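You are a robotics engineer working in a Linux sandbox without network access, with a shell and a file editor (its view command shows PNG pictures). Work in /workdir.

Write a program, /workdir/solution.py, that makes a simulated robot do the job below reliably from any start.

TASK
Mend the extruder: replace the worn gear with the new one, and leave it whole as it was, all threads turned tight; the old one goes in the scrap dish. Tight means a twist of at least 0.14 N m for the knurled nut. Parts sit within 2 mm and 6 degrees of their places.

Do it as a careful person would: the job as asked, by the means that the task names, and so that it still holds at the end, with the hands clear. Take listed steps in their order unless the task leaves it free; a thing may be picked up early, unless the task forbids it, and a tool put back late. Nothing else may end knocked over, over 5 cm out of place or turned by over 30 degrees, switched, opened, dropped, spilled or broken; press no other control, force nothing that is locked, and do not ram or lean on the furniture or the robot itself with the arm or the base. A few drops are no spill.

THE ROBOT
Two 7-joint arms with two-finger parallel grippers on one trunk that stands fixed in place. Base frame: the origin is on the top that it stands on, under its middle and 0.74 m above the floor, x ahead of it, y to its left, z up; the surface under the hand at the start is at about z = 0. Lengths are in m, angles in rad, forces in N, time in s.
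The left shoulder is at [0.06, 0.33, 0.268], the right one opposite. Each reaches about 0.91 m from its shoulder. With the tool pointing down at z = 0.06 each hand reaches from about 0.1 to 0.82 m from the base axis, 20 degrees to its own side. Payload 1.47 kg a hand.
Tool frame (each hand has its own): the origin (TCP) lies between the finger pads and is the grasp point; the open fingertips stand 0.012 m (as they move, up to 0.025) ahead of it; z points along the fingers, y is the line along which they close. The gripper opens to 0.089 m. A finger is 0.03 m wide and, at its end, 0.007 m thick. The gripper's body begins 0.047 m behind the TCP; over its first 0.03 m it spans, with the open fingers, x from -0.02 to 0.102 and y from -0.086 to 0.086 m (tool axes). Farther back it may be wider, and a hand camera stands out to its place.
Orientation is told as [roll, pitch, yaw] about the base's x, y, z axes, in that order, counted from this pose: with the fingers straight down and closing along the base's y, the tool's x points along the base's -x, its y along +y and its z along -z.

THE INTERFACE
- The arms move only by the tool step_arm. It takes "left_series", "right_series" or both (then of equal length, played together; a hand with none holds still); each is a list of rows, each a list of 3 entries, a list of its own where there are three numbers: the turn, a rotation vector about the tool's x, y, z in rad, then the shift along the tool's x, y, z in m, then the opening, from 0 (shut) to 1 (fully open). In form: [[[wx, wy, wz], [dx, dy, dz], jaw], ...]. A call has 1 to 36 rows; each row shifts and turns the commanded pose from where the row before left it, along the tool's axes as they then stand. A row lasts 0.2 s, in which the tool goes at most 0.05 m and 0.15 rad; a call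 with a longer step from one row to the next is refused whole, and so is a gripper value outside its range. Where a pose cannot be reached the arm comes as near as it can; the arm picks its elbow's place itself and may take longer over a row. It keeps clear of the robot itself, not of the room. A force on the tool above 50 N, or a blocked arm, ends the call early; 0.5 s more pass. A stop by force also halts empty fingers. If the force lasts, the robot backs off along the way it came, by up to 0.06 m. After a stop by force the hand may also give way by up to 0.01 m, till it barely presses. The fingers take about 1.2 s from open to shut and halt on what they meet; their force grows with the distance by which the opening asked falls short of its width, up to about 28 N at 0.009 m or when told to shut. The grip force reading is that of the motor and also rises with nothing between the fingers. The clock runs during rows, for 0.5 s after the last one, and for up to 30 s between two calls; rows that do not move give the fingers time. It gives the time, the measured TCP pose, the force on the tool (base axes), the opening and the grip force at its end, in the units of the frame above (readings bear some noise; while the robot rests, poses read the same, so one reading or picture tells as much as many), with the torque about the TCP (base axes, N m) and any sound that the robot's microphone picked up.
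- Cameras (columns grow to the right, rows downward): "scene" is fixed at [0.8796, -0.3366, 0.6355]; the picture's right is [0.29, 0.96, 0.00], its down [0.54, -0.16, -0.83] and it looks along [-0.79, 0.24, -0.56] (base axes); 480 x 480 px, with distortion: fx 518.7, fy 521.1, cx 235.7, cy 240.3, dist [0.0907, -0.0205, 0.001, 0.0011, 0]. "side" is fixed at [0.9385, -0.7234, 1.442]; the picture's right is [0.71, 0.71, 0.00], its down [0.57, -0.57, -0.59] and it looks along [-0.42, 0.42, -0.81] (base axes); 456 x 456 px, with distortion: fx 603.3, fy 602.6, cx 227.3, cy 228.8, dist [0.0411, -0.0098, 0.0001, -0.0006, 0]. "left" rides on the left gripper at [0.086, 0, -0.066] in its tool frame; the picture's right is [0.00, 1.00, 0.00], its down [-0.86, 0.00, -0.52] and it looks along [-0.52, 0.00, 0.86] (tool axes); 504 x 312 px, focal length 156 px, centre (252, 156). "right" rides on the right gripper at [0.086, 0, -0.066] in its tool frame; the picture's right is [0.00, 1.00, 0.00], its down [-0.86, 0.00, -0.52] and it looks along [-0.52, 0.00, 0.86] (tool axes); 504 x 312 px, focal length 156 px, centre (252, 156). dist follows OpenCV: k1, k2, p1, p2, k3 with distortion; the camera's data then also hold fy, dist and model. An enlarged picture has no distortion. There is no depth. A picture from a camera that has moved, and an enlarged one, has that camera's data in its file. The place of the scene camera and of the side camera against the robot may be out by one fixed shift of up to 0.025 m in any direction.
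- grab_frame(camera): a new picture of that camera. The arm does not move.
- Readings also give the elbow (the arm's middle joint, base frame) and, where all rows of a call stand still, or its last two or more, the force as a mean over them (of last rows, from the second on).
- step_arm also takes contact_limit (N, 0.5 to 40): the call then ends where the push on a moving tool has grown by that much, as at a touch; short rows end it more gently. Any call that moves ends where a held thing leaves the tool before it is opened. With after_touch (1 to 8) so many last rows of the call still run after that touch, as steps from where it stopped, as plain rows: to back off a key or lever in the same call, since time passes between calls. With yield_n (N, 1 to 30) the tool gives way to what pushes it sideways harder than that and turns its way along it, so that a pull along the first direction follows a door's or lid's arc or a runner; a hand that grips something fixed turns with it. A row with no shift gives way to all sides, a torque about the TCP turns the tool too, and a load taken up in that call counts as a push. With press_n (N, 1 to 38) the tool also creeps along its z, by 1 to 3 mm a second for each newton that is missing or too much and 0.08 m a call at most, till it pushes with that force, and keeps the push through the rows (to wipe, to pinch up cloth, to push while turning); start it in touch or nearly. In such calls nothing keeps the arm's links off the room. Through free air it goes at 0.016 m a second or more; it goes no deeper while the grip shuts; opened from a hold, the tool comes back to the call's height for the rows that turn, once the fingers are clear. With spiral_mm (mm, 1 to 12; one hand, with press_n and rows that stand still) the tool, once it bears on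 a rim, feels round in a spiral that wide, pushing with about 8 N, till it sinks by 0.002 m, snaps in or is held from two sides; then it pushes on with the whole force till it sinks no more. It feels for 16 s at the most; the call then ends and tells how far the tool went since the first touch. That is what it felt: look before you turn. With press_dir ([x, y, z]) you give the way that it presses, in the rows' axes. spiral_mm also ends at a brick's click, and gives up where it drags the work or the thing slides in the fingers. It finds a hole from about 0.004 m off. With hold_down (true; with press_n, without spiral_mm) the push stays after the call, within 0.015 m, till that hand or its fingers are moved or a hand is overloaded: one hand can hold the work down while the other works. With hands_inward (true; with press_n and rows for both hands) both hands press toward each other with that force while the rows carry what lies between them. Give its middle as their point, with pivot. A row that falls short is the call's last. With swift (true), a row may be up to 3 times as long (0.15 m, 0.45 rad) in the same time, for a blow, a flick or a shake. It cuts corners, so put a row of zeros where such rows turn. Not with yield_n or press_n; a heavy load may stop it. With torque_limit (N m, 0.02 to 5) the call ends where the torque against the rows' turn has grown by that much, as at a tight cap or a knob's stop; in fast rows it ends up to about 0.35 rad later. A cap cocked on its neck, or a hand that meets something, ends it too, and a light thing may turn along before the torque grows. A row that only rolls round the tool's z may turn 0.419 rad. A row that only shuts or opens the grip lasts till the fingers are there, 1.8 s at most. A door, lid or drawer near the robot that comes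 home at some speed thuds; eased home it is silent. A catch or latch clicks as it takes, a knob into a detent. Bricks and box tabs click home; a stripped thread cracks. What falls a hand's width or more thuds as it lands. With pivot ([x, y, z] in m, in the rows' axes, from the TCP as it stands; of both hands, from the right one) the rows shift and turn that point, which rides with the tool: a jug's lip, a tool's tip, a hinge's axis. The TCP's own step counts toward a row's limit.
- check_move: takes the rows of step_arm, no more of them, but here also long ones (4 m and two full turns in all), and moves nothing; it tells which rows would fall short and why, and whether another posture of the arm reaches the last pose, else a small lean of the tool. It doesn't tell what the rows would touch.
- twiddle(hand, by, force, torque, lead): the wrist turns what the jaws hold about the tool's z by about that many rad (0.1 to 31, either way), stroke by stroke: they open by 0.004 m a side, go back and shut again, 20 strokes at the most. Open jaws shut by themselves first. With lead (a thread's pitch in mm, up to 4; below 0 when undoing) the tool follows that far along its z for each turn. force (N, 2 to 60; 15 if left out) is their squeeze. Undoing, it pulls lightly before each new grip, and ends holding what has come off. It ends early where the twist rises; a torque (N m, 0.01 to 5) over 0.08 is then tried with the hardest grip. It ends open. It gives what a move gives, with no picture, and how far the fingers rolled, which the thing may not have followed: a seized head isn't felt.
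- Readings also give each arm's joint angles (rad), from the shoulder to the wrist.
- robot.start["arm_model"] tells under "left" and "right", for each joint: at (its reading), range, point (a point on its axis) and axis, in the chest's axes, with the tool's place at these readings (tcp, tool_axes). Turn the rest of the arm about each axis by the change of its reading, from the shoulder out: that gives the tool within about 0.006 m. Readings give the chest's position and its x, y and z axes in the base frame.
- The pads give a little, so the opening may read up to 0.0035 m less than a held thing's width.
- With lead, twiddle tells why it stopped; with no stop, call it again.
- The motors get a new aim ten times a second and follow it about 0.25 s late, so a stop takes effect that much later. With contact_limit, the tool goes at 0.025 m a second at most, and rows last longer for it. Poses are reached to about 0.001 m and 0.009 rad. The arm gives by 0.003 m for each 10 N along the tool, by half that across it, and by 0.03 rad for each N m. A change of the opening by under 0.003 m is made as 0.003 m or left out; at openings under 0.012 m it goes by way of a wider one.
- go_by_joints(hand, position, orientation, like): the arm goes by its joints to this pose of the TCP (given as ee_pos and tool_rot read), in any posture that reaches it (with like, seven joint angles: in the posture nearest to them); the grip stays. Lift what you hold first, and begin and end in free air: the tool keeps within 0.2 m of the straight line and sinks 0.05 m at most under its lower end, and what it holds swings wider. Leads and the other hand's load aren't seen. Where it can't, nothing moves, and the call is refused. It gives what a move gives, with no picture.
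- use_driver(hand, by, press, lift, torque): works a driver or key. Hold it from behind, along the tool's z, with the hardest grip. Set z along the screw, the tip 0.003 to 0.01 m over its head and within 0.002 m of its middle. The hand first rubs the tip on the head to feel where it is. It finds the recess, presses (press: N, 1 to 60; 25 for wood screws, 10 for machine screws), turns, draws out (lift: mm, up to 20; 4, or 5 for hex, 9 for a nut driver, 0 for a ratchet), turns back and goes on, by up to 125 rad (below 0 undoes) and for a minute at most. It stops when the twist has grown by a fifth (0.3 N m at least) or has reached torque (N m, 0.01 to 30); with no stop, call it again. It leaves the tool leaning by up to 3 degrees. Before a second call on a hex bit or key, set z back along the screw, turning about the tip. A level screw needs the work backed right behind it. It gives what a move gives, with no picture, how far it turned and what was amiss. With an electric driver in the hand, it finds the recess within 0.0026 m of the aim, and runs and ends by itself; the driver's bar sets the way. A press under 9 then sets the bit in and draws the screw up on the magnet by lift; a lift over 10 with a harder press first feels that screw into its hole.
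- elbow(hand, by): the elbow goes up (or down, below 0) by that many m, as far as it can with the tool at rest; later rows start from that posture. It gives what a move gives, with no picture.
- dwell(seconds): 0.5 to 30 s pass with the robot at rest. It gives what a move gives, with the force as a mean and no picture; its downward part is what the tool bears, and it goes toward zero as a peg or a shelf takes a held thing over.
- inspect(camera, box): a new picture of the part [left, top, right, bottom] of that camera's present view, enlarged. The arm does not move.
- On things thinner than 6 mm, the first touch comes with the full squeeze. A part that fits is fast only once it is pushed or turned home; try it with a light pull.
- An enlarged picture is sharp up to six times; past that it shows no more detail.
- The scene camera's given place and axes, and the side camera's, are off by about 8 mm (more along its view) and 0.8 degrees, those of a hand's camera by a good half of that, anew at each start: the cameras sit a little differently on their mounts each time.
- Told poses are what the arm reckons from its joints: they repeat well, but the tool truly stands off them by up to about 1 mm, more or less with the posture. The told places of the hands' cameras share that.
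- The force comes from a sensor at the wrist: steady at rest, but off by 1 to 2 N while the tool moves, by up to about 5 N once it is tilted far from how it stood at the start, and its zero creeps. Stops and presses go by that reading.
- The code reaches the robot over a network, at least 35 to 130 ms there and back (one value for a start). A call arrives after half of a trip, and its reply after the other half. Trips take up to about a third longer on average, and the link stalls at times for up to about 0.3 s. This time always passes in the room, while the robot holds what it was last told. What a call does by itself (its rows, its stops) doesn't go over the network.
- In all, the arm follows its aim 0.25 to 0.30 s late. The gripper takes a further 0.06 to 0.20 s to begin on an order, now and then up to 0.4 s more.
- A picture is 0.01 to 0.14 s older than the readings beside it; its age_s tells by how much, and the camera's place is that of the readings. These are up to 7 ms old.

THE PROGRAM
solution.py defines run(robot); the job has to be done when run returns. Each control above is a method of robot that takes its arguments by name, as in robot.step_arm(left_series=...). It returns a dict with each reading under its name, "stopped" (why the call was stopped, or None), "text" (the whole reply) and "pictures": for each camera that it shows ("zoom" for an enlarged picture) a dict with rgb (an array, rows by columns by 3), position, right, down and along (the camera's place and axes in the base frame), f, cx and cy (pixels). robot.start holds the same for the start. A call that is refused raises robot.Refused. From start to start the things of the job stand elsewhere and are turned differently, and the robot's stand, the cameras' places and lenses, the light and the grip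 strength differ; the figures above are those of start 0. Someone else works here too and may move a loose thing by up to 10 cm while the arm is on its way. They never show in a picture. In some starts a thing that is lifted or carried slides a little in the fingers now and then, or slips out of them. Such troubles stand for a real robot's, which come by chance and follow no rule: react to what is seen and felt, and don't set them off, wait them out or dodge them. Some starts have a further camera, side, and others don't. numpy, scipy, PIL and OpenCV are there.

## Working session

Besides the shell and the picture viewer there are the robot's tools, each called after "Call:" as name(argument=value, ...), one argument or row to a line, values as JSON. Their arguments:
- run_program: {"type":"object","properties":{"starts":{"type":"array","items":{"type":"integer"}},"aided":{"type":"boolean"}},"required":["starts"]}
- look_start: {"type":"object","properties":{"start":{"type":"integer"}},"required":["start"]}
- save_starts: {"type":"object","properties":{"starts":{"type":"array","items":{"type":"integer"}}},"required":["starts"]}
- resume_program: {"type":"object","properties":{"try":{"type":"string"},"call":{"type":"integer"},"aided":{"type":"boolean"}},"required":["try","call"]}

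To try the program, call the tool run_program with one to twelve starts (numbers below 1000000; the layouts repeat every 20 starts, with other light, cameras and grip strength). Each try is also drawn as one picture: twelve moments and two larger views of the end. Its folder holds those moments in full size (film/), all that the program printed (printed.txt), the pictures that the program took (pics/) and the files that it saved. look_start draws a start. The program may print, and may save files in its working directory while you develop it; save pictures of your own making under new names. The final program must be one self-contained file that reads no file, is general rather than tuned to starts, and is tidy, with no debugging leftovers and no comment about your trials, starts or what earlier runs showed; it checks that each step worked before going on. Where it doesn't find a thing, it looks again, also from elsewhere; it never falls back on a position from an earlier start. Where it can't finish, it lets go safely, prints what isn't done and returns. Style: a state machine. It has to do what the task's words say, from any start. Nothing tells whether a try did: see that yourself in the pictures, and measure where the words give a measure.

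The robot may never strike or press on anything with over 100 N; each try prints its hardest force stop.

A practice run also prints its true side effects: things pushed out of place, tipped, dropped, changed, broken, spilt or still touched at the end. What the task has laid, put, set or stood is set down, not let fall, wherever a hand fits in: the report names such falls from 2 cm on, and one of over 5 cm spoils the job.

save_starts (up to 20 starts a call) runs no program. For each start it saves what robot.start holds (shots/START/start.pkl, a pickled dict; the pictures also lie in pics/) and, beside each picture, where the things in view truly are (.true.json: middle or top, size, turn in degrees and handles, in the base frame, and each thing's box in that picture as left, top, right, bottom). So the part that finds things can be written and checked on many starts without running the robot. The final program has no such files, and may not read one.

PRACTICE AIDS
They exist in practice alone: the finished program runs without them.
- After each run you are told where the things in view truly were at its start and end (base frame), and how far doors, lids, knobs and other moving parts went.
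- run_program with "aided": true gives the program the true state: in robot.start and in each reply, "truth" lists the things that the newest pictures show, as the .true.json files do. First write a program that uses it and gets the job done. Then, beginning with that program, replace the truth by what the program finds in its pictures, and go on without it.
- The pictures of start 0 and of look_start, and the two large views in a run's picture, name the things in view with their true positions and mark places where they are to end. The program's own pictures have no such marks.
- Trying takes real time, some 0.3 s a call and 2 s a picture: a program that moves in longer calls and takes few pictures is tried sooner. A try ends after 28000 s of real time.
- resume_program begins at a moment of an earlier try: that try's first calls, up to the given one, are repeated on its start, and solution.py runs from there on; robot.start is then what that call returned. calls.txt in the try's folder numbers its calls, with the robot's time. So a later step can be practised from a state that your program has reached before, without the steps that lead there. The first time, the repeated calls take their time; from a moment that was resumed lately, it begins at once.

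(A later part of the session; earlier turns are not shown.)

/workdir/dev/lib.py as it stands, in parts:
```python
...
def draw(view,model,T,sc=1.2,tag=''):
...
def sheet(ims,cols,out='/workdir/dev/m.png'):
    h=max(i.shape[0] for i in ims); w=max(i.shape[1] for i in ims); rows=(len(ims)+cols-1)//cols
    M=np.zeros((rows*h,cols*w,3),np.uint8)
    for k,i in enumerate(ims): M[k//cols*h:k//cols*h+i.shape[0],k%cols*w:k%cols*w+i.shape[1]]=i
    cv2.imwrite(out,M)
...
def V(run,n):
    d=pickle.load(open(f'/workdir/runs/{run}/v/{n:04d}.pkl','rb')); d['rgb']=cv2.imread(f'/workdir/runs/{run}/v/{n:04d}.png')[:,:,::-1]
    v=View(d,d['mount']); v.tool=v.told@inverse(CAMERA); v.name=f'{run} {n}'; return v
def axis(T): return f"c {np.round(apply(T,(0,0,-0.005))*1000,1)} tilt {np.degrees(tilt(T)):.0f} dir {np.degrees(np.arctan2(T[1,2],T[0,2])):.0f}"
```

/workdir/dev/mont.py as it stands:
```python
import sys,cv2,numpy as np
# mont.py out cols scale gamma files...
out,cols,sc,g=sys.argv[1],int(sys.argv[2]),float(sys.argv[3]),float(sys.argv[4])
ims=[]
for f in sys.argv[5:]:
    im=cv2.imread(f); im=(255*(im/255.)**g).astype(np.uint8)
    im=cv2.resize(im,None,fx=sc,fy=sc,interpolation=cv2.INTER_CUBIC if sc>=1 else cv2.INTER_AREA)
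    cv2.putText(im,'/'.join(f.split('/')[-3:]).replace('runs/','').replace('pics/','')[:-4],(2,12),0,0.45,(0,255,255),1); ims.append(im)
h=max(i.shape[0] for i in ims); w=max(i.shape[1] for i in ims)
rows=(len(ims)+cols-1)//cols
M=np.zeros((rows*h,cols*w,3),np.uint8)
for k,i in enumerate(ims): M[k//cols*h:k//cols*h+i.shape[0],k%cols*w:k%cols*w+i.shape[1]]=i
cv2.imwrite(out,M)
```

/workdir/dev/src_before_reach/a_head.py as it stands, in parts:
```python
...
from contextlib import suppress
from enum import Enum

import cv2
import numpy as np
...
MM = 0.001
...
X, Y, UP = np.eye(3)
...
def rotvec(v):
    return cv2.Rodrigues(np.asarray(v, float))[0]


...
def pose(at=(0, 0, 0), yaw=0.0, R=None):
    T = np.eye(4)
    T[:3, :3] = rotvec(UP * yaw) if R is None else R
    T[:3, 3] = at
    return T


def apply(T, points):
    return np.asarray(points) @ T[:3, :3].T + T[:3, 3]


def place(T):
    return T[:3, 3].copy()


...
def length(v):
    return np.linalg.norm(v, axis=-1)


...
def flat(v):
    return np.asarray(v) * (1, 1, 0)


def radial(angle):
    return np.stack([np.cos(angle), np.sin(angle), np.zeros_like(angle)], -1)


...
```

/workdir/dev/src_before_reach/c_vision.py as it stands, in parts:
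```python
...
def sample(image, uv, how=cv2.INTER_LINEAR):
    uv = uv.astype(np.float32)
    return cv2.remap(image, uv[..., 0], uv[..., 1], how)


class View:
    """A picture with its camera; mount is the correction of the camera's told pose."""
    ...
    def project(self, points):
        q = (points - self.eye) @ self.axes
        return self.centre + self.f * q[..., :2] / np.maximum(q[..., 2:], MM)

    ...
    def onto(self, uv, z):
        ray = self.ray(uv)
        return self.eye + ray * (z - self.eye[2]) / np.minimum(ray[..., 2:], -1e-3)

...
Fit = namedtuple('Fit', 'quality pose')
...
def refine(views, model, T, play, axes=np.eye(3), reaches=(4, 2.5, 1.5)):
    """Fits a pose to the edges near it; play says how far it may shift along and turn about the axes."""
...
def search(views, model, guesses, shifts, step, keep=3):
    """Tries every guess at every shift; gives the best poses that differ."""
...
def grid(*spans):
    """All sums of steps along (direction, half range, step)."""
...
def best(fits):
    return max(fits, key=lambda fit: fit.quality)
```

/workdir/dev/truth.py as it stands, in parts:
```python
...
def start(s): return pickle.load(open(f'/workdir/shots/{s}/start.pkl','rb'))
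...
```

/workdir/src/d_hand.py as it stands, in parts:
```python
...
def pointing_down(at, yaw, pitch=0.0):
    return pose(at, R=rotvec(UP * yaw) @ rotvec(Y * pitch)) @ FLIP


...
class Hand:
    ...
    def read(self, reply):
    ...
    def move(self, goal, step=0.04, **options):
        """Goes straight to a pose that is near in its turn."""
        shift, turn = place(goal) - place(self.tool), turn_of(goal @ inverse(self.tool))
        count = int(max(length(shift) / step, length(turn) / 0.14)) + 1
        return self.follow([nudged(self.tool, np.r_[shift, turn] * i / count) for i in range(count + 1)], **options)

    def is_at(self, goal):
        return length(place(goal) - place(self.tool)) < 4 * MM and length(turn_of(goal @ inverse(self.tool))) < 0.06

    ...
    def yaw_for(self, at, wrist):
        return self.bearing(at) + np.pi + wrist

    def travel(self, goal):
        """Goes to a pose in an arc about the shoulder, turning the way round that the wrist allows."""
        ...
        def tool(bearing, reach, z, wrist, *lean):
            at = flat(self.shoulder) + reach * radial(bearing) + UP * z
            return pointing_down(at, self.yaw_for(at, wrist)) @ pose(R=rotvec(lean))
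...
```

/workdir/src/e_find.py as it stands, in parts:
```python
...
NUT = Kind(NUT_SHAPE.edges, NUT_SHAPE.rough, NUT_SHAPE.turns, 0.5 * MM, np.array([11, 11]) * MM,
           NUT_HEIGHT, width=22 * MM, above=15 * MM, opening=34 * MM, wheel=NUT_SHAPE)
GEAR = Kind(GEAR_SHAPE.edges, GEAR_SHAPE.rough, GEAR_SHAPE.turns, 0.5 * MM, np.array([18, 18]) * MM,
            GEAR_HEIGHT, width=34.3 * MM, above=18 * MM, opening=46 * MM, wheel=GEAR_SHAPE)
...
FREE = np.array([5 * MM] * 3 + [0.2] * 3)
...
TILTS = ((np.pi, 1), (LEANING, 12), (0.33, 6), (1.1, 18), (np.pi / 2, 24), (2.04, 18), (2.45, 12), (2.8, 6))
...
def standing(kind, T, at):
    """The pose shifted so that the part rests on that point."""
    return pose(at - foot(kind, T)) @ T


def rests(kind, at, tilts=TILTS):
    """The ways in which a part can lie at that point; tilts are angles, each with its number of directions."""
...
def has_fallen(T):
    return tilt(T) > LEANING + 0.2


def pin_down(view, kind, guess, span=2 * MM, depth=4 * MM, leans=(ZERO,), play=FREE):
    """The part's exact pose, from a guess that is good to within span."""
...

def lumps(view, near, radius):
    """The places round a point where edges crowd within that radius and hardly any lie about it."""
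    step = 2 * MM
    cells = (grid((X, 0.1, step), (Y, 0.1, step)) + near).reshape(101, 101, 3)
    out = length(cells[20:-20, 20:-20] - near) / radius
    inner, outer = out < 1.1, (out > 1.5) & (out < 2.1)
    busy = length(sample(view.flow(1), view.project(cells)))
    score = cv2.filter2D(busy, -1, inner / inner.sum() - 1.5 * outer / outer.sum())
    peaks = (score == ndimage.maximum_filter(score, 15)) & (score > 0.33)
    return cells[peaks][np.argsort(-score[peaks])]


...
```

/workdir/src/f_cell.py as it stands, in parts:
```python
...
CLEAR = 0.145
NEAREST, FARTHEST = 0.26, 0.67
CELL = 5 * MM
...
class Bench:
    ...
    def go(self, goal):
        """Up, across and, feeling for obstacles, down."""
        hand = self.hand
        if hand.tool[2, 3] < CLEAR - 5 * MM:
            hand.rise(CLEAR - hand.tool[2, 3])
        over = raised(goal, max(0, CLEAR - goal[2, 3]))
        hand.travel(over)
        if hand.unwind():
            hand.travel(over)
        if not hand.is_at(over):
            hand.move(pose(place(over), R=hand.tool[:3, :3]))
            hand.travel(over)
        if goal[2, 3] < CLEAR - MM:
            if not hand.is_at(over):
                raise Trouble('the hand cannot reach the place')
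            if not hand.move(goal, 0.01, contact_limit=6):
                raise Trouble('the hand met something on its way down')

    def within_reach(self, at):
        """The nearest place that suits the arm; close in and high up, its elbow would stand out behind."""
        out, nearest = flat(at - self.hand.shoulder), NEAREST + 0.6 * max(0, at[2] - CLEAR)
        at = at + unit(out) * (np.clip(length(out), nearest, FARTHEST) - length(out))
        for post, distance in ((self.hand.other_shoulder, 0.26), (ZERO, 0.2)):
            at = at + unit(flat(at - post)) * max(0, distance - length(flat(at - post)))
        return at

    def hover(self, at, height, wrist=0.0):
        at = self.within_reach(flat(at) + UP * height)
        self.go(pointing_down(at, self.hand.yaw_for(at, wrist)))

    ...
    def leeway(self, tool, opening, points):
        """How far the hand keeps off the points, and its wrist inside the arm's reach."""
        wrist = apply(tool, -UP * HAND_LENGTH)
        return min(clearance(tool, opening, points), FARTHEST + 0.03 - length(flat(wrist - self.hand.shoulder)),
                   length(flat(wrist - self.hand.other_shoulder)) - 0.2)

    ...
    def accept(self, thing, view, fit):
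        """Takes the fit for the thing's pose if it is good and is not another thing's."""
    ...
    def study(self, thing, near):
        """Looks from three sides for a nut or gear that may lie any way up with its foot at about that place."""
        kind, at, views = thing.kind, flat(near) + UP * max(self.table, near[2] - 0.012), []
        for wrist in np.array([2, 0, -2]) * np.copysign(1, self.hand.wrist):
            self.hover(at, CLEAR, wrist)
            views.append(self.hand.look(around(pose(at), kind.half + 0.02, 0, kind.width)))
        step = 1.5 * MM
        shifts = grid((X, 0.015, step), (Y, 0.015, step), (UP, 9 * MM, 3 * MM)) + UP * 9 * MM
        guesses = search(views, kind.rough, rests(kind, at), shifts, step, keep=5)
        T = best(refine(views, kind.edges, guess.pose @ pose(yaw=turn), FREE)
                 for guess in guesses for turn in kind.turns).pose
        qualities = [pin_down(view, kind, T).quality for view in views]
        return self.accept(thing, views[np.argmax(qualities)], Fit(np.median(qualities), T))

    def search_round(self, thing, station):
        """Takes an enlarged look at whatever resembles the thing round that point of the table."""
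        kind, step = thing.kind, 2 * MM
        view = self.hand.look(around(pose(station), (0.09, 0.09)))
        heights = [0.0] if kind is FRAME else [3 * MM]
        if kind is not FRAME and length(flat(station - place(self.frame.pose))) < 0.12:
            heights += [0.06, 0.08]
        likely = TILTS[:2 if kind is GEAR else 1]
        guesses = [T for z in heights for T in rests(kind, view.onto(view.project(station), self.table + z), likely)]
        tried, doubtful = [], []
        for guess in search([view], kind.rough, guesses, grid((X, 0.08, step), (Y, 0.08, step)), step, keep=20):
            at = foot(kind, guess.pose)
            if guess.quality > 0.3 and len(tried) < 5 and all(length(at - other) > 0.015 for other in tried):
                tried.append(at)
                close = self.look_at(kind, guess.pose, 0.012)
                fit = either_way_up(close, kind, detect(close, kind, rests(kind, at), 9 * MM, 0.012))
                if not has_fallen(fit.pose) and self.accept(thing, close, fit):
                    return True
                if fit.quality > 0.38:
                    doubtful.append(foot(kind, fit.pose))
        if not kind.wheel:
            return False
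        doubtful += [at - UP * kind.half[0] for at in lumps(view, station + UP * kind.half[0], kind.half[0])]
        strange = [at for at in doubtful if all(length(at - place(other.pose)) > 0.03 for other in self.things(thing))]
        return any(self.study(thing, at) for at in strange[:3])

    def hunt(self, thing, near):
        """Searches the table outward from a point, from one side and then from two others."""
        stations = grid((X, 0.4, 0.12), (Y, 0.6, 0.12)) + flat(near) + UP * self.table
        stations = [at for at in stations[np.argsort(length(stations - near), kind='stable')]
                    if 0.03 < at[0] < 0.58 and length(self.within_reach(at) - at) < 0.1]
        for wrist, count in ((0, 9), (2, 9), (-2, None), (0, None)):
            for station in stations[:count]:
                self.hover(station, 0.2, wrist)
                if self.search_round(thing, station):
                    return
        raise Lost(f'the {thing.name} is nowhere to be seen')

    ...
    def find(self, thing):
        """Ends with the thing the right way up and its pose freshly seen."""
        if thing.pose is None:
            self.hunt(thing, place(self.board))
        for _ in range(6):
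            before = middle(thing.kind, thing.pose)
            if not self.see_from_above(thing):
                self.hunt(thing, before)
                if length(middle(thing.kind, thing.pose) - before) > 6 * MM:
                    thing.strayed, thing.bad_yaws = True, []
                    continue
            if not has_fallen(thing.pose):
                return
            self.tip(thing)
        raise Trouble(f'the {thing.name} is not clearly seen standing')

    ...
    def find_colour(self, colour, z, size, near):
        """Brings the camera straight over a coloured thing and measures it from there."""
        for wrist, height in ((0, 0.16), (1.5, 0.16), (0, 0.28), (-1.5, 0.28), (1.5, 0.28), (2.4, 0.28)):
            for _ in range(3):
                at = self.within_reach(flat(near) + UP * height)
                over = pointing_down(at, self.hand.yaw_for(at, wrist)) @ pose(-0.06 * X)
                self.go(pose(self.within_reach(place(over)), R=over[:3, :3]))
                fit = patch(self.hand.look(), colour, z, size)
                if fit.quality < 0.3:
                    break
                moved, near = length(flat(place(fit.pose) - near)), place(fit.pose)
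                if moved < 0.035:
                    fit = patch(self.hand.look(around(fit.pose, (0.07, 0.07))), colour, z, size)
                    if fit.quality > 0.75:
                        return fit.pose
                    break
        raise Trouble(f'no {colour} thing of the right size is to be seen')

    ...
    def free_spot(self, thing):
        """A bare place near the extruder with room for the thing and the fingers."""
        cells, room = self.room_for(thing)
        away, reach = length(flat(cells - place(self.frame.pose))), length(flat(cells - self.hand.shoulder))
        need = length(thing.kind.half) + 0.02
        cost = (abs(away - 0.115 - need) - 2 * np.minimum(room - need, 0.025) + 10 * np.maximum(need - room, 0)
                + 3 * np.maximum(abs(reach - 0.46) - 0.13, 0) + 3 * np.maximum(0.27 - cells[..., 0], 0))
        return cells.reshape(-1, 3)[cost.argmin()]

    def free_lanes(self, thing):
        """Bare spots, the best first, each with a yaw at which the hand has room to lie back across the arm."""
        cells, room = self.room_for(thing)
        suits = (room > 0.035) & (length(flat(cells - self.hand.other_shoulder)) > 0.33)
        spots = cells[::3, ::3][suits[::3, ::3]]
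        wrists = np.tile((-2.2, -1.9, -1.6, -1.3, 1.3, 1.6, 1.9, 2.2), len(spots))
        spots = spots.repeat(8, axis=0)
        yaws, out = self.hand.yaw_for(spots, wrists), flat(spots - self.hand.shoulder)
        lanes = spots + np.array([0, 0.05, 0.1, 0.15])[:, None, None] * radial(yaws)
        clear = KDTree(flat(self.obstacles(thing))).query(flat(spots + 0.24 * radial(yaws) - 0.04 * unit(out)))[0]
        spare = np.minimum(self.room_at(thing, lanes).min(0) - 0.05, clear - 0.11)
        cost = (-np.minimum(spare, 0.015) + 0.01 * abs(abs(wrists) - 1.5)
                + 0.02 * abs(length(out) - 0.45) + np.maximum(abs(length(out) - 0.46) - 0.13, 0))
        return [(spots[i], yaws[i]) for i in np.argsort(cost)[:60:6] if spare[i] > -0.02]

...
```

Call:
resume_program(
  try="041_start24",
  call=272,
  aided=true,
)

```text
start 24: the program ran to its end; ended at 483 s after 6 calls; force stops 0; side effects: none; picture: runs/042_start24/film.png
truly, at the start (base frame, m): extruder middle [0.362, -0.018, 0.045], turned 176.0 degrees; new gear middle [0.306, 0.195, 0.009], turned 108.0 degrees; extruder cover middle [0.358, -0.018, 0.08], turned 176.0 degrees; knurled nut middle [0.395, -0.021, 0.09], turned 176.0 degrees; knurled nut middle [0.322, -0.015, 0.09], turned 176.0 degrees; worn gear middle [0.352, -0.018, 0.067], turned 176.0 degrees; scrap dish top [0.196, 0.152, 0.01], turned -81.0 degrees; parts board middle [0.209, 0.195, 0.009], turned 135.0 degrees; scrap dish middle [0.196, 0.152, 0.017], turned 99.0 degrees
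truly, at the end (base frame, m): extruder middle [0.362, -0.018, 0.045], turned 176.0 degrees; new gear middle [0.224, -0.601, 0.017], turned -82.0 degrees; extruder cover middle [0.358, -0.018, 0.08], turned 176.0 degrees; knurled nut middle [0.395, -0.021, 0.09], turned 176.0 degrees; knurled nut middle [0.322, -0.015, 0.09], turned 176.0 degrees; worn gear middle [0.352, -0.018, 0.067], turned 176.0 degrees; scrap dish top [0.196, 0.152, 0.01], turned -81.0 degrees; scrap dish middle [0.196, 0.152, 0.017], turned 99.0 degrees; parts board middle [0.209, 0.195, 0.009], turned 135.0 degrees
[0.0061, -0.3849, 0.556] [0.892, -0.436, 0.148, 2.545, 0.066, 1.042, -0.051] : [0.05, 0.01, -0.02]
right_grip_width: 0.0464
right_gripper_force: 0.0
right_joint angles: [0.892, -0.436, 0.148, 2.545, 0.066, 1.042, -0.051]
right_elbow: [0.0061, -0.3849, 0.556]
right joints allow a turn about the tool's z of: [3.84, -4.014]
the right upper arm leant on something, up to 34 N
chest position: [-0.0001, -0.0, 0.2682]
chest axes: [[1.0, 0.0, -0.0001], [0.0, 1.0, 0.0], [0.0001, 0.0, 1.0]]
hardest press of base, trunk or arm so far: 32 N
stops so far: 1
stopped in row 4 (right hand): the arm was blocked (upper arm on something outside); the commanded pose is now the measured one
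```

```bash
cd /workdir; ls runs/042_start24/v; python3 dev/mont.py /tmp/m.png 2 1.8 0.8 runs/042_start24/v/000[34].png
```

```text
0001.pkl
0001.png
0002.pkl
0002.png
0003.pkl
0003.png
0004.pkl
0004.png
```

View /tmp/m.png

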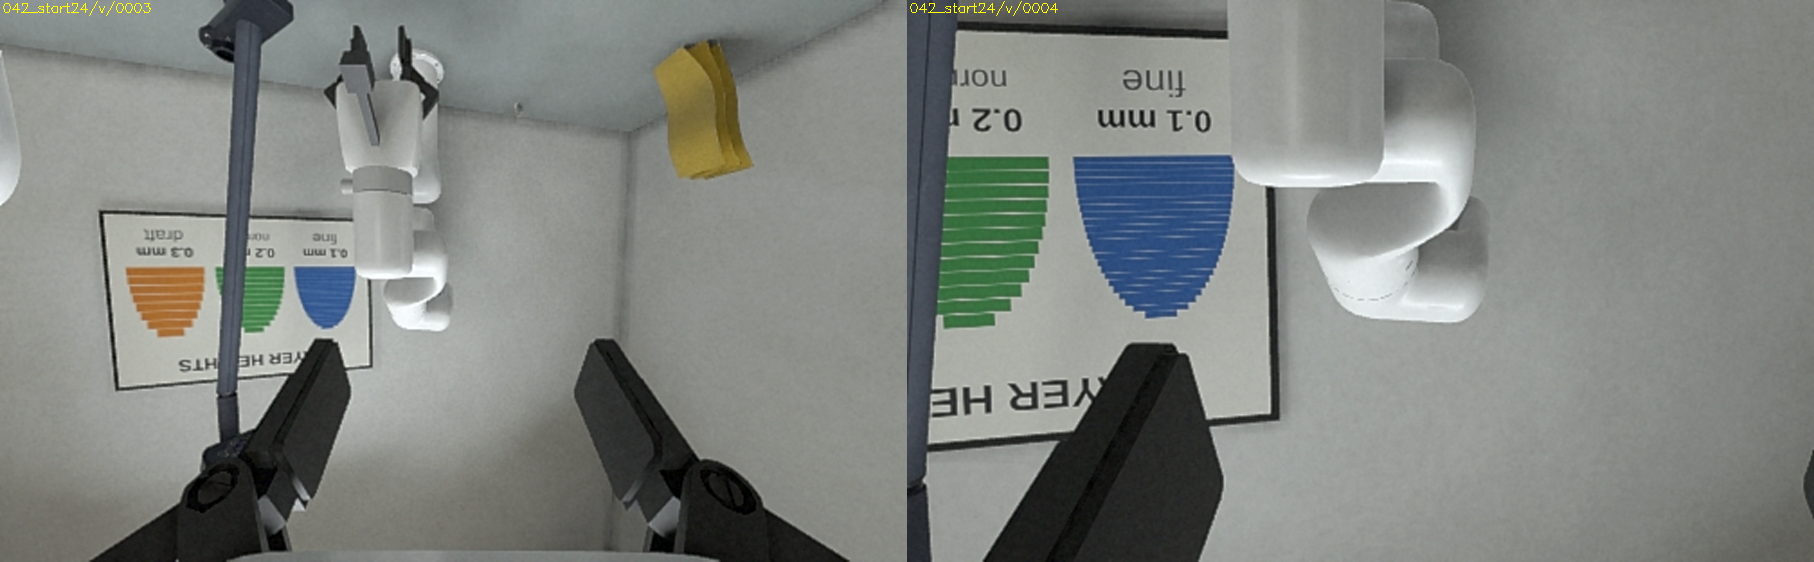

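```bash
cd /workdir; cat > /tmp/t.py <<'EOF'
exec(open('/workdir/dev/lib.py').read())
v=V('042_start24',3)
for uv in ((0,45),(300,88),(480,110),(630,130),(800,50)): print(v.onto(np.array(uv)/1.8,0))
EOF
python3 /tmp/t.py
```

```text
[-0.6417  0.1769  0.    ]
[-0.2405 -0.2306  0.    ]
[ 0.1236 -0.5708  0.    ]
[ 0.5213 -0.9567  0.    ]
[ 0.8245 -0.7001  0.    ]
```

```bash
cd /workdir; cat > dev/t17.py <<'EOF'
exec(open('/workdir/dev/lib.py').read())
out=[]; W={}
for s in range(20):
    d=pickle.load(open(f'/workdir/shots/{s}/start.pkl','rb'))
    cells=(grid((X,0.6,0.01),(Y,0.6,0.01))+(0.4,0,0)).reshape(121,121,3)
    P=[];Lb=[]
    for name,pic in d['pictures'].items():
        v=View(pic); uv=v.project(cells); ok=((uv>2)&(uv<v.size-3)).all(2)&(((cells-v.eye)@v.axes[:,2])>0.05)
        rgb=cv2.GaussianBlur(v.rgb,(0,0),1)+8
        g=rgb[(rgb.max(2)<1.35*rgb.min(2))&(rgb.min(2)>50)&(rgb.max(2)<250)]; cast=np.median(g/g.mean(1,keepdims=True),0)
        c=sample(rgb/cast.astype(np.float32),uv); r,gg,b=np.moveaxis(c,2,0)
        wood=(r>1.2*b)&(r<1.35*gg)&(r>gg)&(r<130); grey=(c.max(2)<1.12*c.min(2))&(c.min(2)>70)
        if name in('left','right'):
            P+=[cells[ok&wood],cells[ok&grey]]; Lb+=[np.ones((ok&wood).sum()),-np.ones((ok&grey).sum())]
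    P=np.concatenate(P);Lb=np.concatenate(Lb); bs=(-1e9,)
    for th in np.radians(np.arange(-60,61,1)):
        x=P@radial(th); o=np.argsort(-x); cs=np.cumsum(Lb[o]); k=cs.argmax()
        bs=max(bs,(cs[k],th,x[o][k]))
    T={}
    for f in glob.glob(f'/workdir/shots/{s}/pics/*.true.json'):
        J=json.load(open(f)); J=J if isinstance(J,list) else J.get('things',J)
        for t in J:
            if 'centre' in t: T[t['name']]=np.array(t['centre'])
    n=radial(bs[1]); W[s]=(bs[1],bs[2])
    ds={h:[round(float(length(flat(T[k]-np.array([0.06,y,0])))),2) for k in ('extruder cover','scrap dish','new gear') if k in T] for h,y in (('L',.33),('R',-.33))}
    print(s,f'normal {np.degrees(bs[1]):.0f} edge {bs[2]:.2f}','shoulder to edge L %.2f R %.2f'%tuple(bs[2]-n@np.array([0.06,y,0]) for y in(.33,-.33)),ds)
pickle.dump(W,open('/workdir/dev/walls.pkl','wb'))
EOF
python3 dev/t17.py
```

```text
0 normal 0 edge 0.57 shoulder to edge L 0.51 R 0.51 {'L': [0.52, 0.37, 0.44], 'R': [0.28, 0.49, 0.56]}
1 normal 0 edge 0.46 shoulder to edge L 0.40 R 0.40 {'L': [0.47, 0.34, 0.35], 'R': [0.27, 0.42, 0.49]}
2 normal 1 edge 0.46 shoulder to edge L 0.40 R 0.41 {'L': [0.59, 0.38, 0.39], 'R': [0.25, 0.39, 0.47]}
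3 normal 0 edge 0.46 shoulder to edge L 0.40 R 0.40 {'L': [0.6, 0.35, 0.45], 'R': [0.35, 0.43, 0.48]}
4 normal 60 edge 0.44 shoulder to edge L 0.12 R 0.70 {'L': [0.46, 0.22, 0.28], 'R': [0.43, 0.5, 0.58]}
5 normal 0 edge 0.41 shoulder to edge L 0.35 R 0.35 {'L': [0.55, 0.34, 0.37], 'R': [0.26, 0.38, 0.44]}
6 normal 60 edge 0.09 shoulder to edge L -0.22 R 0.35 {'L': [0.43, 0.27, 0.35], 'R': [0.35, 0.43, 0.56]}
7 normal 0 edge 0.51 shoulder to edge L 0.45 R 0.45 {'L': [0.54, 0.28, 0.36], 'R': [0.44, 0.48, 0.6]}
8 normal 1 edge 0.52 shoulder to edge L 0.46 R 0.47 {'L': [0.59, 0.4, 0.44], 'R': [0.33, 0.46, 0.59]}
9 normal 0 edge 0.56 shoulder to edge L 0.50 R 0.50 {'L': [0.53, 0.31, 0.46], 'R': [0.35, 0.52, 0.62]}
10 normal 0 edge 0.51 shoulder to edge L 0.45 R 0.45 {'L': [0.56, 0.3, 0.41], 'R': [0.4, 0.5, 0.57]}
11 normal 0 edge 0.47 shoulder to edge L 0.41 R 0.41 {'L': [0.55, 0.36, 0.4], 'R': [0.34, 0.4, 0.48]}
12 normal 26 edge 0.56 shoulder to edge L 0.36 R 0.65 {'L': [0.48, 0.36, 0.41], 'R': [0.42, 0.52, 0.63]}
13 normal 1 edge 0.57 shoulder to edge L 0.50 R 0.51 {'L': [0.49, 0.38, 0.42], 'R': [0.27, 0.45, 0.5]}
14 normal 0 edge 0.56 shoulder to edge L 0.50 R 0.50 {'L': [0.55, 0.41, 0.48], 'R': [0.28, 0.5, 0.54]}
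15 normal 31 edge 0.57 shoulder to edge L 0.35 R 0.69 {'L': [0.43, 0.3, 0.39], 'R': [0.4, 0.58, 0.68]}
16 normal 1 edge 0.46 shoulder to edge L 0.40 R 0.41 {'L': [0.5, 0.43, 0.37], 'R': [0.26, 0.39, 0.47]}
17 normal 0 edge 0.52 shoulder to edge L 0.46 R 0.46 {'L': [0.5, 0.31, 0.42], 'R': [0.26, 0.52, 0.61]}
18 normal 0 edge 0.46 shoulder to edge L 0.40 R 0.40 {'L': [0.62, 0.35, 0.45], 'R': [0.31, 0.42, 0.4]}
19 normal 35 edge 0.56 shoulder to edge L 0.32 R 0.70 {'L': [0.33, 0.2, 0.32], 'R': [0.39, 0.56, 0.6]}
```

```bash
cd /workdir; grep -A12 "644.5   STUDY\|700.7   STUDY\|1268.7   STUDY\|986.0   STUDY" runs/041_start26/log.txt | grep accept | cut -c1-140
```

```text
  660.2    accept new gear v142 False q0.20 [381.19 185.    11.38] yaw 177.8 tilt [ 0.2 -0.2]
  684.3    accept new gear v148 False q0.01 [  84.36 -156.14   31.47] yaw -119.6 tilt [ 15.7 -48.8]
  711.7    accept new gear v156 False q0.21 [382.05 188.06  19.81] yaw 7.7 tilt [35.3  2. ]
  725.0    accept new gear v158 False q0.25 [322.52 -60.57  32.96] yaw 8.4 tilt [10.9 -4.9]
 1000.5    accept new gear v240 False q0.22 [380.82 185.34  22.76] yaw 2.2 tilt [ 31.8 -17.5]
 1010.0    accept new gear v244 False q0.23 [ 545.17 -203.16   35.67] yaw 1.3 tilt [ 32.1 -18.9]
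 1283.7    accept new gear v317 False q0.25 [373.42 188.44  25.86] yaw -4.5 tilt [-50.4   9.7]
```

```bash
cd /workdir; cat > /tmp/t.py <<'EOF'
exec(open('/workdir/dev/lib.py').read())
T0=standing(GEAR,pose(R=rotvec(np.cross(UP,radial(np.radians(169.3)))*np.pi/2)),np.array([0.3813,0.1878,-0.0005]))
ims=[]
for n in (141,142,143,313,314,315):
    v=V('041_start26',n); f=pin_down(v,GEAR,T0,4*MM); print(n,f.quality,axis(f.pose),search([v],GEAR.rough,[f.pose],np.zeros((1,3)),1.5*MM,keep=1)[0].quality, [(round(g.quality,2),axis(g.pose)) for g in search([v],GEAR.rough,rests(GEAR,np.array([0.3813,0.1878,0])),grid((X,0.015,1.5*MM),(Y,0.015,1.5*MM)),1.5*MM,keep=1)])
    ims.append(draw(v,GEAR.edges,f.pose))
sheet(ims,3,'/tmp/m.png')
EOF
python3 /tmp/t.py
```

```text
141 0.0 c [386.1 185.6  18.4] tilt 90 dir 169 0.0 [(np.float64(0.0), 'c [366.3 172.8  12. ] tilt 0 dir 0')]
142 0.5089686098654709 c [382.8 186.8  16. ] tilt 90 dir 171 0.2982244701167979 [(np.float64(0.27), 'c [381.3 187.5  10.8] tilt 160 dir 90')]
143 0.5384615384615384 c [382.7 187.9  18.1] tilt 89 dir 170 0.3133196576263225 [(np.float64(0.32), 'c [383.4 190.6  17.5] tilt 63 dir 10')]
313 0.5064102564102564 c [382.6 187.9  17.8] tilt 89 dir 170 0.3719980012028521 [(np.float64(0.36), 'c [389.1 191.   13.3] tilt 19 dir -150')]
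314 0.6014851485148515 c [382.  187.   16.8] tilt 90 dir 171 0.4017908355823997 [(np.float64(0.4), 'c [380.7 187.8  13.6] tilt 38 dir -0')]
315 0.5829268292682926 c [381.9 187.   16.7] tilt 90 dir 171 0.3381241355563109 [(np.float64(0.39), 'c [373.2 187.8  13.6] tilt 38 dir -0')]
```

View /tmp/m.png

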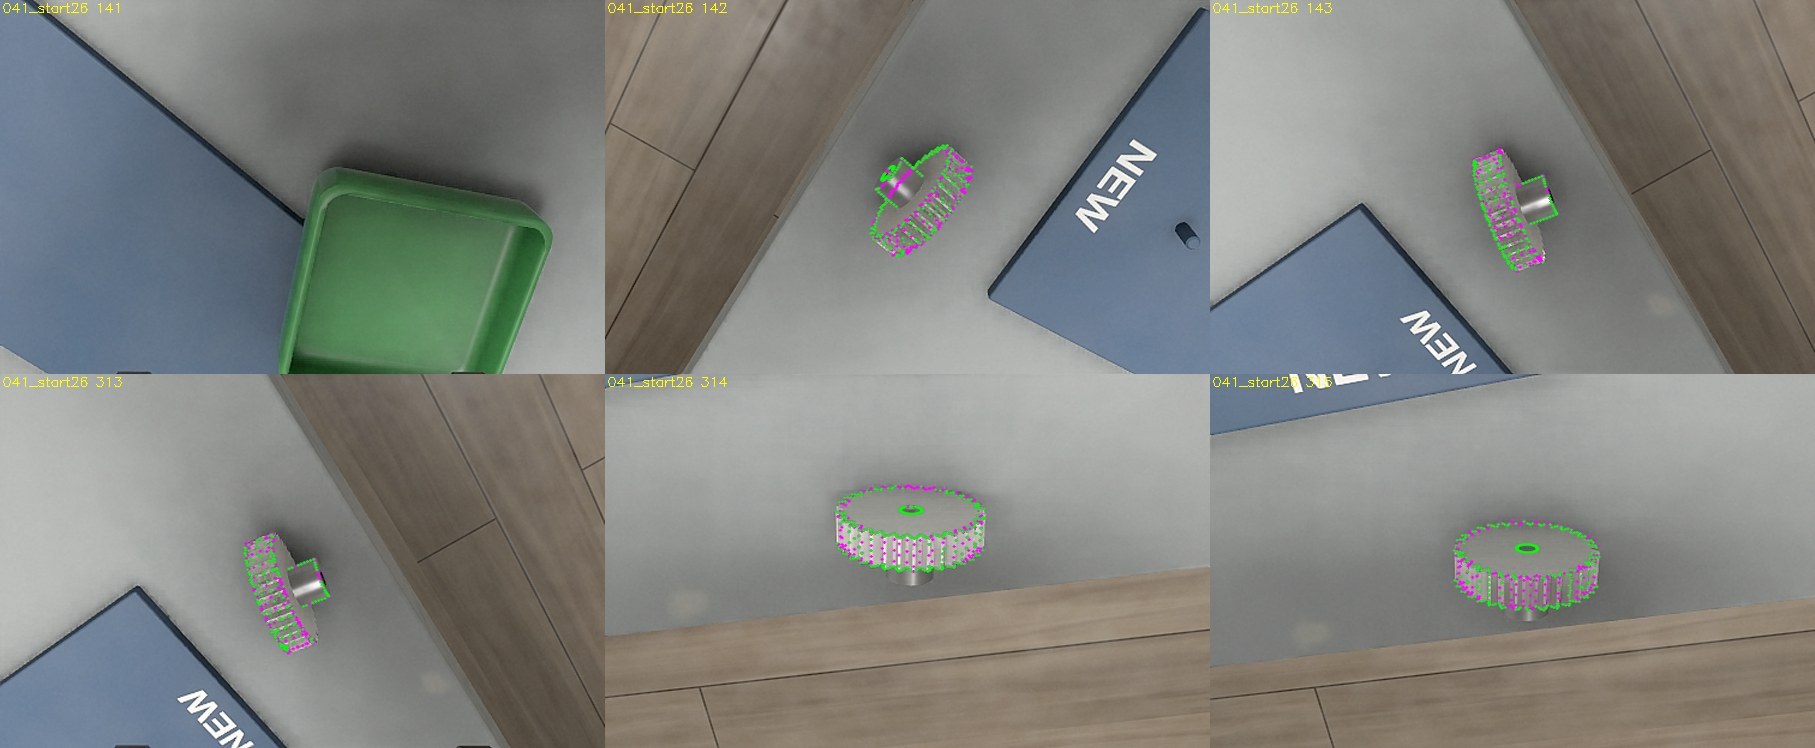

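```bash
cd /workdir; cat > dev/t18.py <<'EOF'
exec(open('/workdir/dev/lib.py').read())
def study(views,kind,at,step,keep):
    shifts = grid((X, 0.015, step), (Y, 0.015, step), (UP, 9 * MM, 3 * MM)) + UP * 9 * MM
    guesses = search(views, kind.rough, rests(kind, at), shifts, step, keep=keep)
    fits=[]
    for g in guesses:
        T=refine(views,kind.rough,g.pose,FREE,reaches=(8,5,3)).pose if PRE else g.pose
        T=best(refine(views, kind.edges, T @ pose(yaw=turn), FREE) for turn in kind.turns).pose
        fits.append(Fit(np.median([pin_down(v,kind,T).quality for v in views]),T))
    return best(fits),np.argmax([f.quality for f in fits])
for run,n,kind,at in (('041_start26',156,GEAR,(0.3915,0.1896,0)),('041_start26',240,GEAR,(0.3895,0.1836,0)),('041_start26',317,GEAR,(0.3813,0.1878,0)),('041_start26',142,GEAR,(0.3855,0.1896,0)),('039_start26',84,GEAR,(0.255,0.0233,0)),('031_start29',17,NUT,(0.48,-0.275,0)),('039_start26',58,GEAR,(0.305,0,0)),('039_start26',58,NUT,(0.305,0,0))):
    views=[V(run,n+i) for i in ((-1,0,1) if n in (142,84,17,58) else (-2,-1,0))]; at=np.array(at,float)
    for PRE,step,keep in ((0,1.5,10),(1,1.5,10),(1,2.5,10)):
        t=time.time(); f,k=study(views,kind,at,step*MM,keep)
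        print(run,n,PRE,step,keep,f'q {f.quality:.2f} rank {k}',axis(f.pose),f'{time.time()-t:.1f}s')
EOF
grep -n "STUDY\|accept" runs/041_start26/log.txt | grep -B1 "v156\|v240\|v317" | cut -c1-100; python3 dev/t18.py
```

```text
389:  700.7   STUDY [ 0.3915  0.1896 -0.0005]
393:  711.7    accept new gear v156 False q0.21 [382.05 188.06  19.81] yaw 7.7 tilt [35.3  2. ]
--
518:  986.0   STUDY [ 0.3895  0.1836 -0.0005]
522: 1000.5    accept new gear v240 False q0.22 [380.82 185.34  22.76] yaw 2.2 tilt [ 31.8 -17.5]
--
617: 1268.7   STUDY [ 0.3813  0.1878 -0.0015]
621: 1283.7    accept new gear v317 False q0.25 [373.42 188.44  25.86] yaw -4.5 tilt [-50.4   9.7]
041_start26 156 0 1.5 10 q 0.54 rank 7 c [382.  187.7  16.8] tilt 89 dir 169 7.4s
041_start26 156 1 1.5 10 q 0.53 rank 7 c [382.2 187.1  16.1] tilt 90 dir 171 7.2s
041_start26 156 1 2.5 10 q 0.23 rank 7 c [378.3 189.3  21.6] tilt 42 dir 2 3.6s
041_start26 240 0 1.5 10 q 0.58 rank 0 c [382.3 186.8  16.3] tilt 90 dir 170 7.4s
041_start26 240 1 1.5 10 q 0.59 rank 0 c [382.6 186.9  15.6] tilt 90 dir 171 7.5s
041_start26 240 1 2.5 10 q 0.24 rank 5 c [376.5 186.   21.8] tilt 70 dir 173 4.1s
041_start26 317 0 1.5 10 q 0.26 rank 0 c [377.8 187.5  23.7] tilt 64 dir 169 7.5s
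041_start26 317 1 1.5 10 q 0.30 rank 0 c [378.8 187.6  23. ] tilt 66 dir 169 7.1s
041_start26 317 1 2.5 10 q 0.24 rank 3 c [381.8 186.1  16.4] tilt 175 dir 60 3.7s
041_start26 142 0 1.5 10 q 0.23 rank 0 c [380.6 187.   11.5] tilt 1 dir -151 7.2s
041_start26 142 1 1.5 10 q 0.23 rank 1 c [384.3 186.2  15. ] tilt 152 dir 27 7.2s
041_start26 142 1 2.5 10 q 0.23 rank 0 c [397.  188.   14.9] tilt 167 dir -29 3.9s
039_start26 84 0 1.5 10 q 0.56 rank 4 c [256.1  26.9  17.4] tilt 91 dir -140 7.5s
039_start26 84 1 1.5 10 q 0.60 rank 4 c [256.8  26.1  16.7] tilt 91 dir -142 7.8s
039_start26 84 1 2.5 10 q 0.25 rank 3 c [261.6  31.9  15.6] tilt 138 dir 29 3.7s
031_start29 17 0 1.5 10 q 0.71 rank 0 c [ 480.2 -275.1   10.8] tilt 91 dir -81 6.4s
031_start29 17 1 1.5 10 q 0.71 rank 0 c [ 480.2 -275.1   10.8] tilt 91 dir -81 6.5s
031_start29 17 1 2.5 10 q 0.39 rank 7 c [ 481.4 -275.6    8.5] tilt 30 dir 26 3.2s
039_start26 58 0 1.5 10 q 0.23 rank 8 c [289.9 -12.   28.4] tilt 117 dir -93 7.5s
039_start26 58 1 1.5 10 q 0.25 rank 2 c [292.7 -13.1  19.6] tilt 70 dir 94 7.7s
039_start26 58 1 2.5 10 q 0.24 rank 3 c [304.3 -15.3  18.1] tilt 141 dir 32 3.9s
039_start26 58 0 1.5 10 q 0.26 rank 0 c [315.3 -10.7   9.2] tilt 19 dir -138 6.4s
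039_start26 58 1 1.5 10 q 0.30 rank 2 c [313.7 -10.3   7.7] tilt 17 dir -87 6.6s
039_start26 58 1 2.5 10 q 0.28 rank 7 c [303.   -5.4  26.3] tilt 36 dir -96 3.3s
```

```bash
cd /workdir; python3 - <<'EOF'
s=open('dev/t18.py').read()
s=s.replace("guesses = search(views, kind.rough, rests(kind, at), shifts, step, keep=keep)","guesses = [g for t in TILTS for g in search(views, kind.rough, rests(kind, at,[t]), shifts, step, keep=keep)]")
s=s.replace("((0,1.5,10),(1,1.5,10),(1,2.5,10))","((0,1.5,2),(1,1.5,2))")
open('dev/t18.py','w').write(s)
EOF
python3 dev/t18.py
```

```text
041_start26 156 0 1.5 2 q 0.54 rank 9 c [382.  187.7  16.8] tilt 89 dir 169 9.1s
041_start26 156 1 1.5 2 q 0.53 rank 9 c [382.2 187.1  16.1] tilt 90 dir 171 8.9s
041_start26 240 0 1.5 2 q 0.58 rank 8 c [382.3 186.8  16.3] tilt 90 dir 170 9.7s
041_start26 240 1 1.5 2 q 0.59 rank 8 c [382.6 186.9  15.6] tilt 90 dir 171 10.0s
041_start26 317 0 1.5 2 q 0.26 rank 6 c [377.8 187.5  23.7] tilt 64 dir 169 9.6s
041_start26 317 1 1.5 2 q 0.30 rank 6 c [378.8 187.6  23. ] tilt 66 dir 169 9.8s
041_start26 142 0 1.5 2 q 0.23 rank 0 c [380.6 187.   11.5] tilt 1 dir -151 10.2s
041_start26 142 1 1.5 2 q 0.23 rank 15 c [384.3 186.2  15. ] tilt 152 dir 27 10.0s
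039_start26 84 0 1.5 2 q 0.56 rank 8 c [256.1  26.9  17.4] tilt 91 dir -140 9.7s
039_start26 84 1 1.5 2 q 0.60 rank 8 c [256.8  26.1  16.7] tilt 91 dir -142 9.8s
031_start29 17 0 1.5 2 q 0.71 rank 8 c [ 480.2 -275.1   10.8] tilt 91 dir -81 8.4s
031_start29 17 1 1.5 2 q 0.71 rank 8 c [ 480.2 -275.1   10.8] tilt 91 dir -81 8.4s
039_start26 58 0 1.5 2 q 0.23 rank 14 c [303.8 -15.4  10.5] tilt 161 dir 89 9.7s
039_start26 58 1 1.5 2 q 0.28 rank 11 c [299.9 -10.8  18.9] tilt 109 dir -86 10.3s
039_start26 58 0 1.5 2 q 0.34 rank 7 c [289.7  -4.7  29.7] tilt 65 dir 91 9.0s
039_start26 58 1 1.5 2 q 0.31 rank 7 c [289.   -5.4  30.2] tilt 68 dir 91 8.8s
```

```bash
cd /workdir; python3 - <<'EOF'
def sub(f,a,b):
    s=open(f).read(); assert s.count(a)==1,(f,a,s.count(a)); open(f,'w').write(s.replace(a,b))
e='src/e_find.py'; f='src/f_cell.py'; d='src/d_hand.py'
s=open(f).read()
a=s.index('        step = 1.5 * MM\n        shifts = grid((X, 0.015'); b=s.index('    def search_round')
s=s[:a]+'        return self.accept(thing, views[1], triangulate(views, kind, at))\n\n'+s[b:]
open(f,'w').write(s)
sub(e,'''def lumps(''','''def triangulate(views, kind, at):
    """The pose of a nut or gear that lies any way up at about that point; one of the views may miss it."""
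    step, fits = 1.5 * MM, []
    shifts = grid((X, 0.015, step), (Y, 0.015, step), (UP, 9 * MM, 3 * MM)) + UP * 9 * MM
    for tilts in TILTS:
        for guess in search(views, kind.rough, rests(kind, at, [tilts]), shifts, step, keep=2):
            T = best(refine(views, kind.edges, guess.pose @ pose(yaw=turn), FREE) for turn in kind.turns).pose
            fits.append(Fit(np.median([pin_down(view, kind, T).quality for view in views]), T))
    return best(fits)


def lumps(''')
sub(f,'''                    thing.strayed, thing.bad_yaws = True, []
                    continue
''','''                    thing.strayed, thing.bad_yaws = True, []
                    if not has_fallen(thing.pose):
                        continue
''')
sub(f,'NEAREST, FARTHEST = 0.26, 0.67','NEAREST, FARTHEST = 0.36, 0.67')
sub(f,'NEAREST + 0.6 * max(0, at[2] - CLEAR)','NEAREST + 0.4 * np.clip(at[2] - CLEAR, 0, 0.08)')
sub(f,'self.hand.other_shoulder)) - 0.2)','self.hand.other_shoulder)) - 0.24)')
sub(f,'''        if not hand.is_at(over):
            hand.move(pose(place(over), R=hand.tool[:3, :3]))
            hand.travel(over)
''','''        if not hand.is_at(over):
            hand.move(pose(place(over), R=hand.tool[:3, :3]))
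            hand.travel(pose(place(hand.tool), R=over[:3, :3]))
            hand.travel(over)
''')
sub(f,'3 * np.maximum(abs(reach - 0.46) - 0.13, 0)','3 * np.maximum(abs(reach - 0.48) - 0.11, 0)')
sub(f,'np.maximum(abs(length(out) - 0.46) - 0.13, 0))','np.maximum(abs(length(out) - 0.48) - 0.11, 0))')
sub(f,'length(self.within_reach(at) - at) < 0.1]','length(self.within_reach(at) - at) < 0.16]')
EOF
grep -n "within_reach" src/*.py
```

```text
src/f_cell.py:58:    def within_reach(self, at):
src/f_cell.py:67:        at = self.within_reach(flat(at) + UP * height)
src/f_cell.py:179:                    if 0.03 < at[0] < 0.58 and length(self.within_reach(at) - at) < 0.16]
src/f_cell.py:228:                at = self.within_reach(flat(near) + UP * height)
src/f_cell.py:230:                self.go(pose(self.within_reach(place(over)), R=over[:3, :3]))
src/f_cell.py:304:        room, beyond = self.room_at(thing, at + ways), [length(self.within_reach(end) - end) for end in at + ways]
```

```bash
cd /workdir; python3 - <<'EOF'
def sub(f,a,b):
    s=open(f).read(); assert s.count(a)==1,(f,a,s.count(a)); open(f,'w').write(s.replace(a,b))
f='src/f_cell.py'
sub(f,'''    def hover(self''','''    def beyond_reach(self, at):
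        return length(self.within_reach(at) - at)

    def hover(self''')
sub(f,'length(self.within_reach(at) - at) < 0.16]','self.beyond_reach(at) < 0.16]')
sub(f,'[length(self.within_reach(end) - end) for end in at + ways]','[self.beyond_reach(end) for end in at + ways]')
sub(f,'''        for wrist, height in ((0, 0.16), (1.5, 0.16), (0, 0.28), (-1.5, 0.28), (1.5, 0.28), (2.4, 0.28)):
            for _ in range(3):
                at = self.within_reach(flat(near) + UP * height)
                over = pointing_down(at, self.hand.yaw_for(at, wrist)) @ pose(-0.06 * X)
                self.go(pose(self.within_reach(place(over)), R=over[:3, :3]))
''','''        def over(height, wrist):
            return apply(pointing_down(flat(near) + UP * height, self.hand.yaw_for(near, wrist)), -0.06 * X)
        wrists = sorted((0, 1.5, 2.3, -1.5), key=lambda wrist: self.beyond_reach(over(0.16, wrist)))
        for height, wrist in product((0.16, 0.28), wrists):
            for _ in range(3):
                self.hover(over(height, wrist), height, wrist)
''')
sub('src/a_head.py','from enum import Enum\n','from enum import Enum\nfrom itertools import product\n')
EOF
dev/build.sh
```

```text
1666 solution.py
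```

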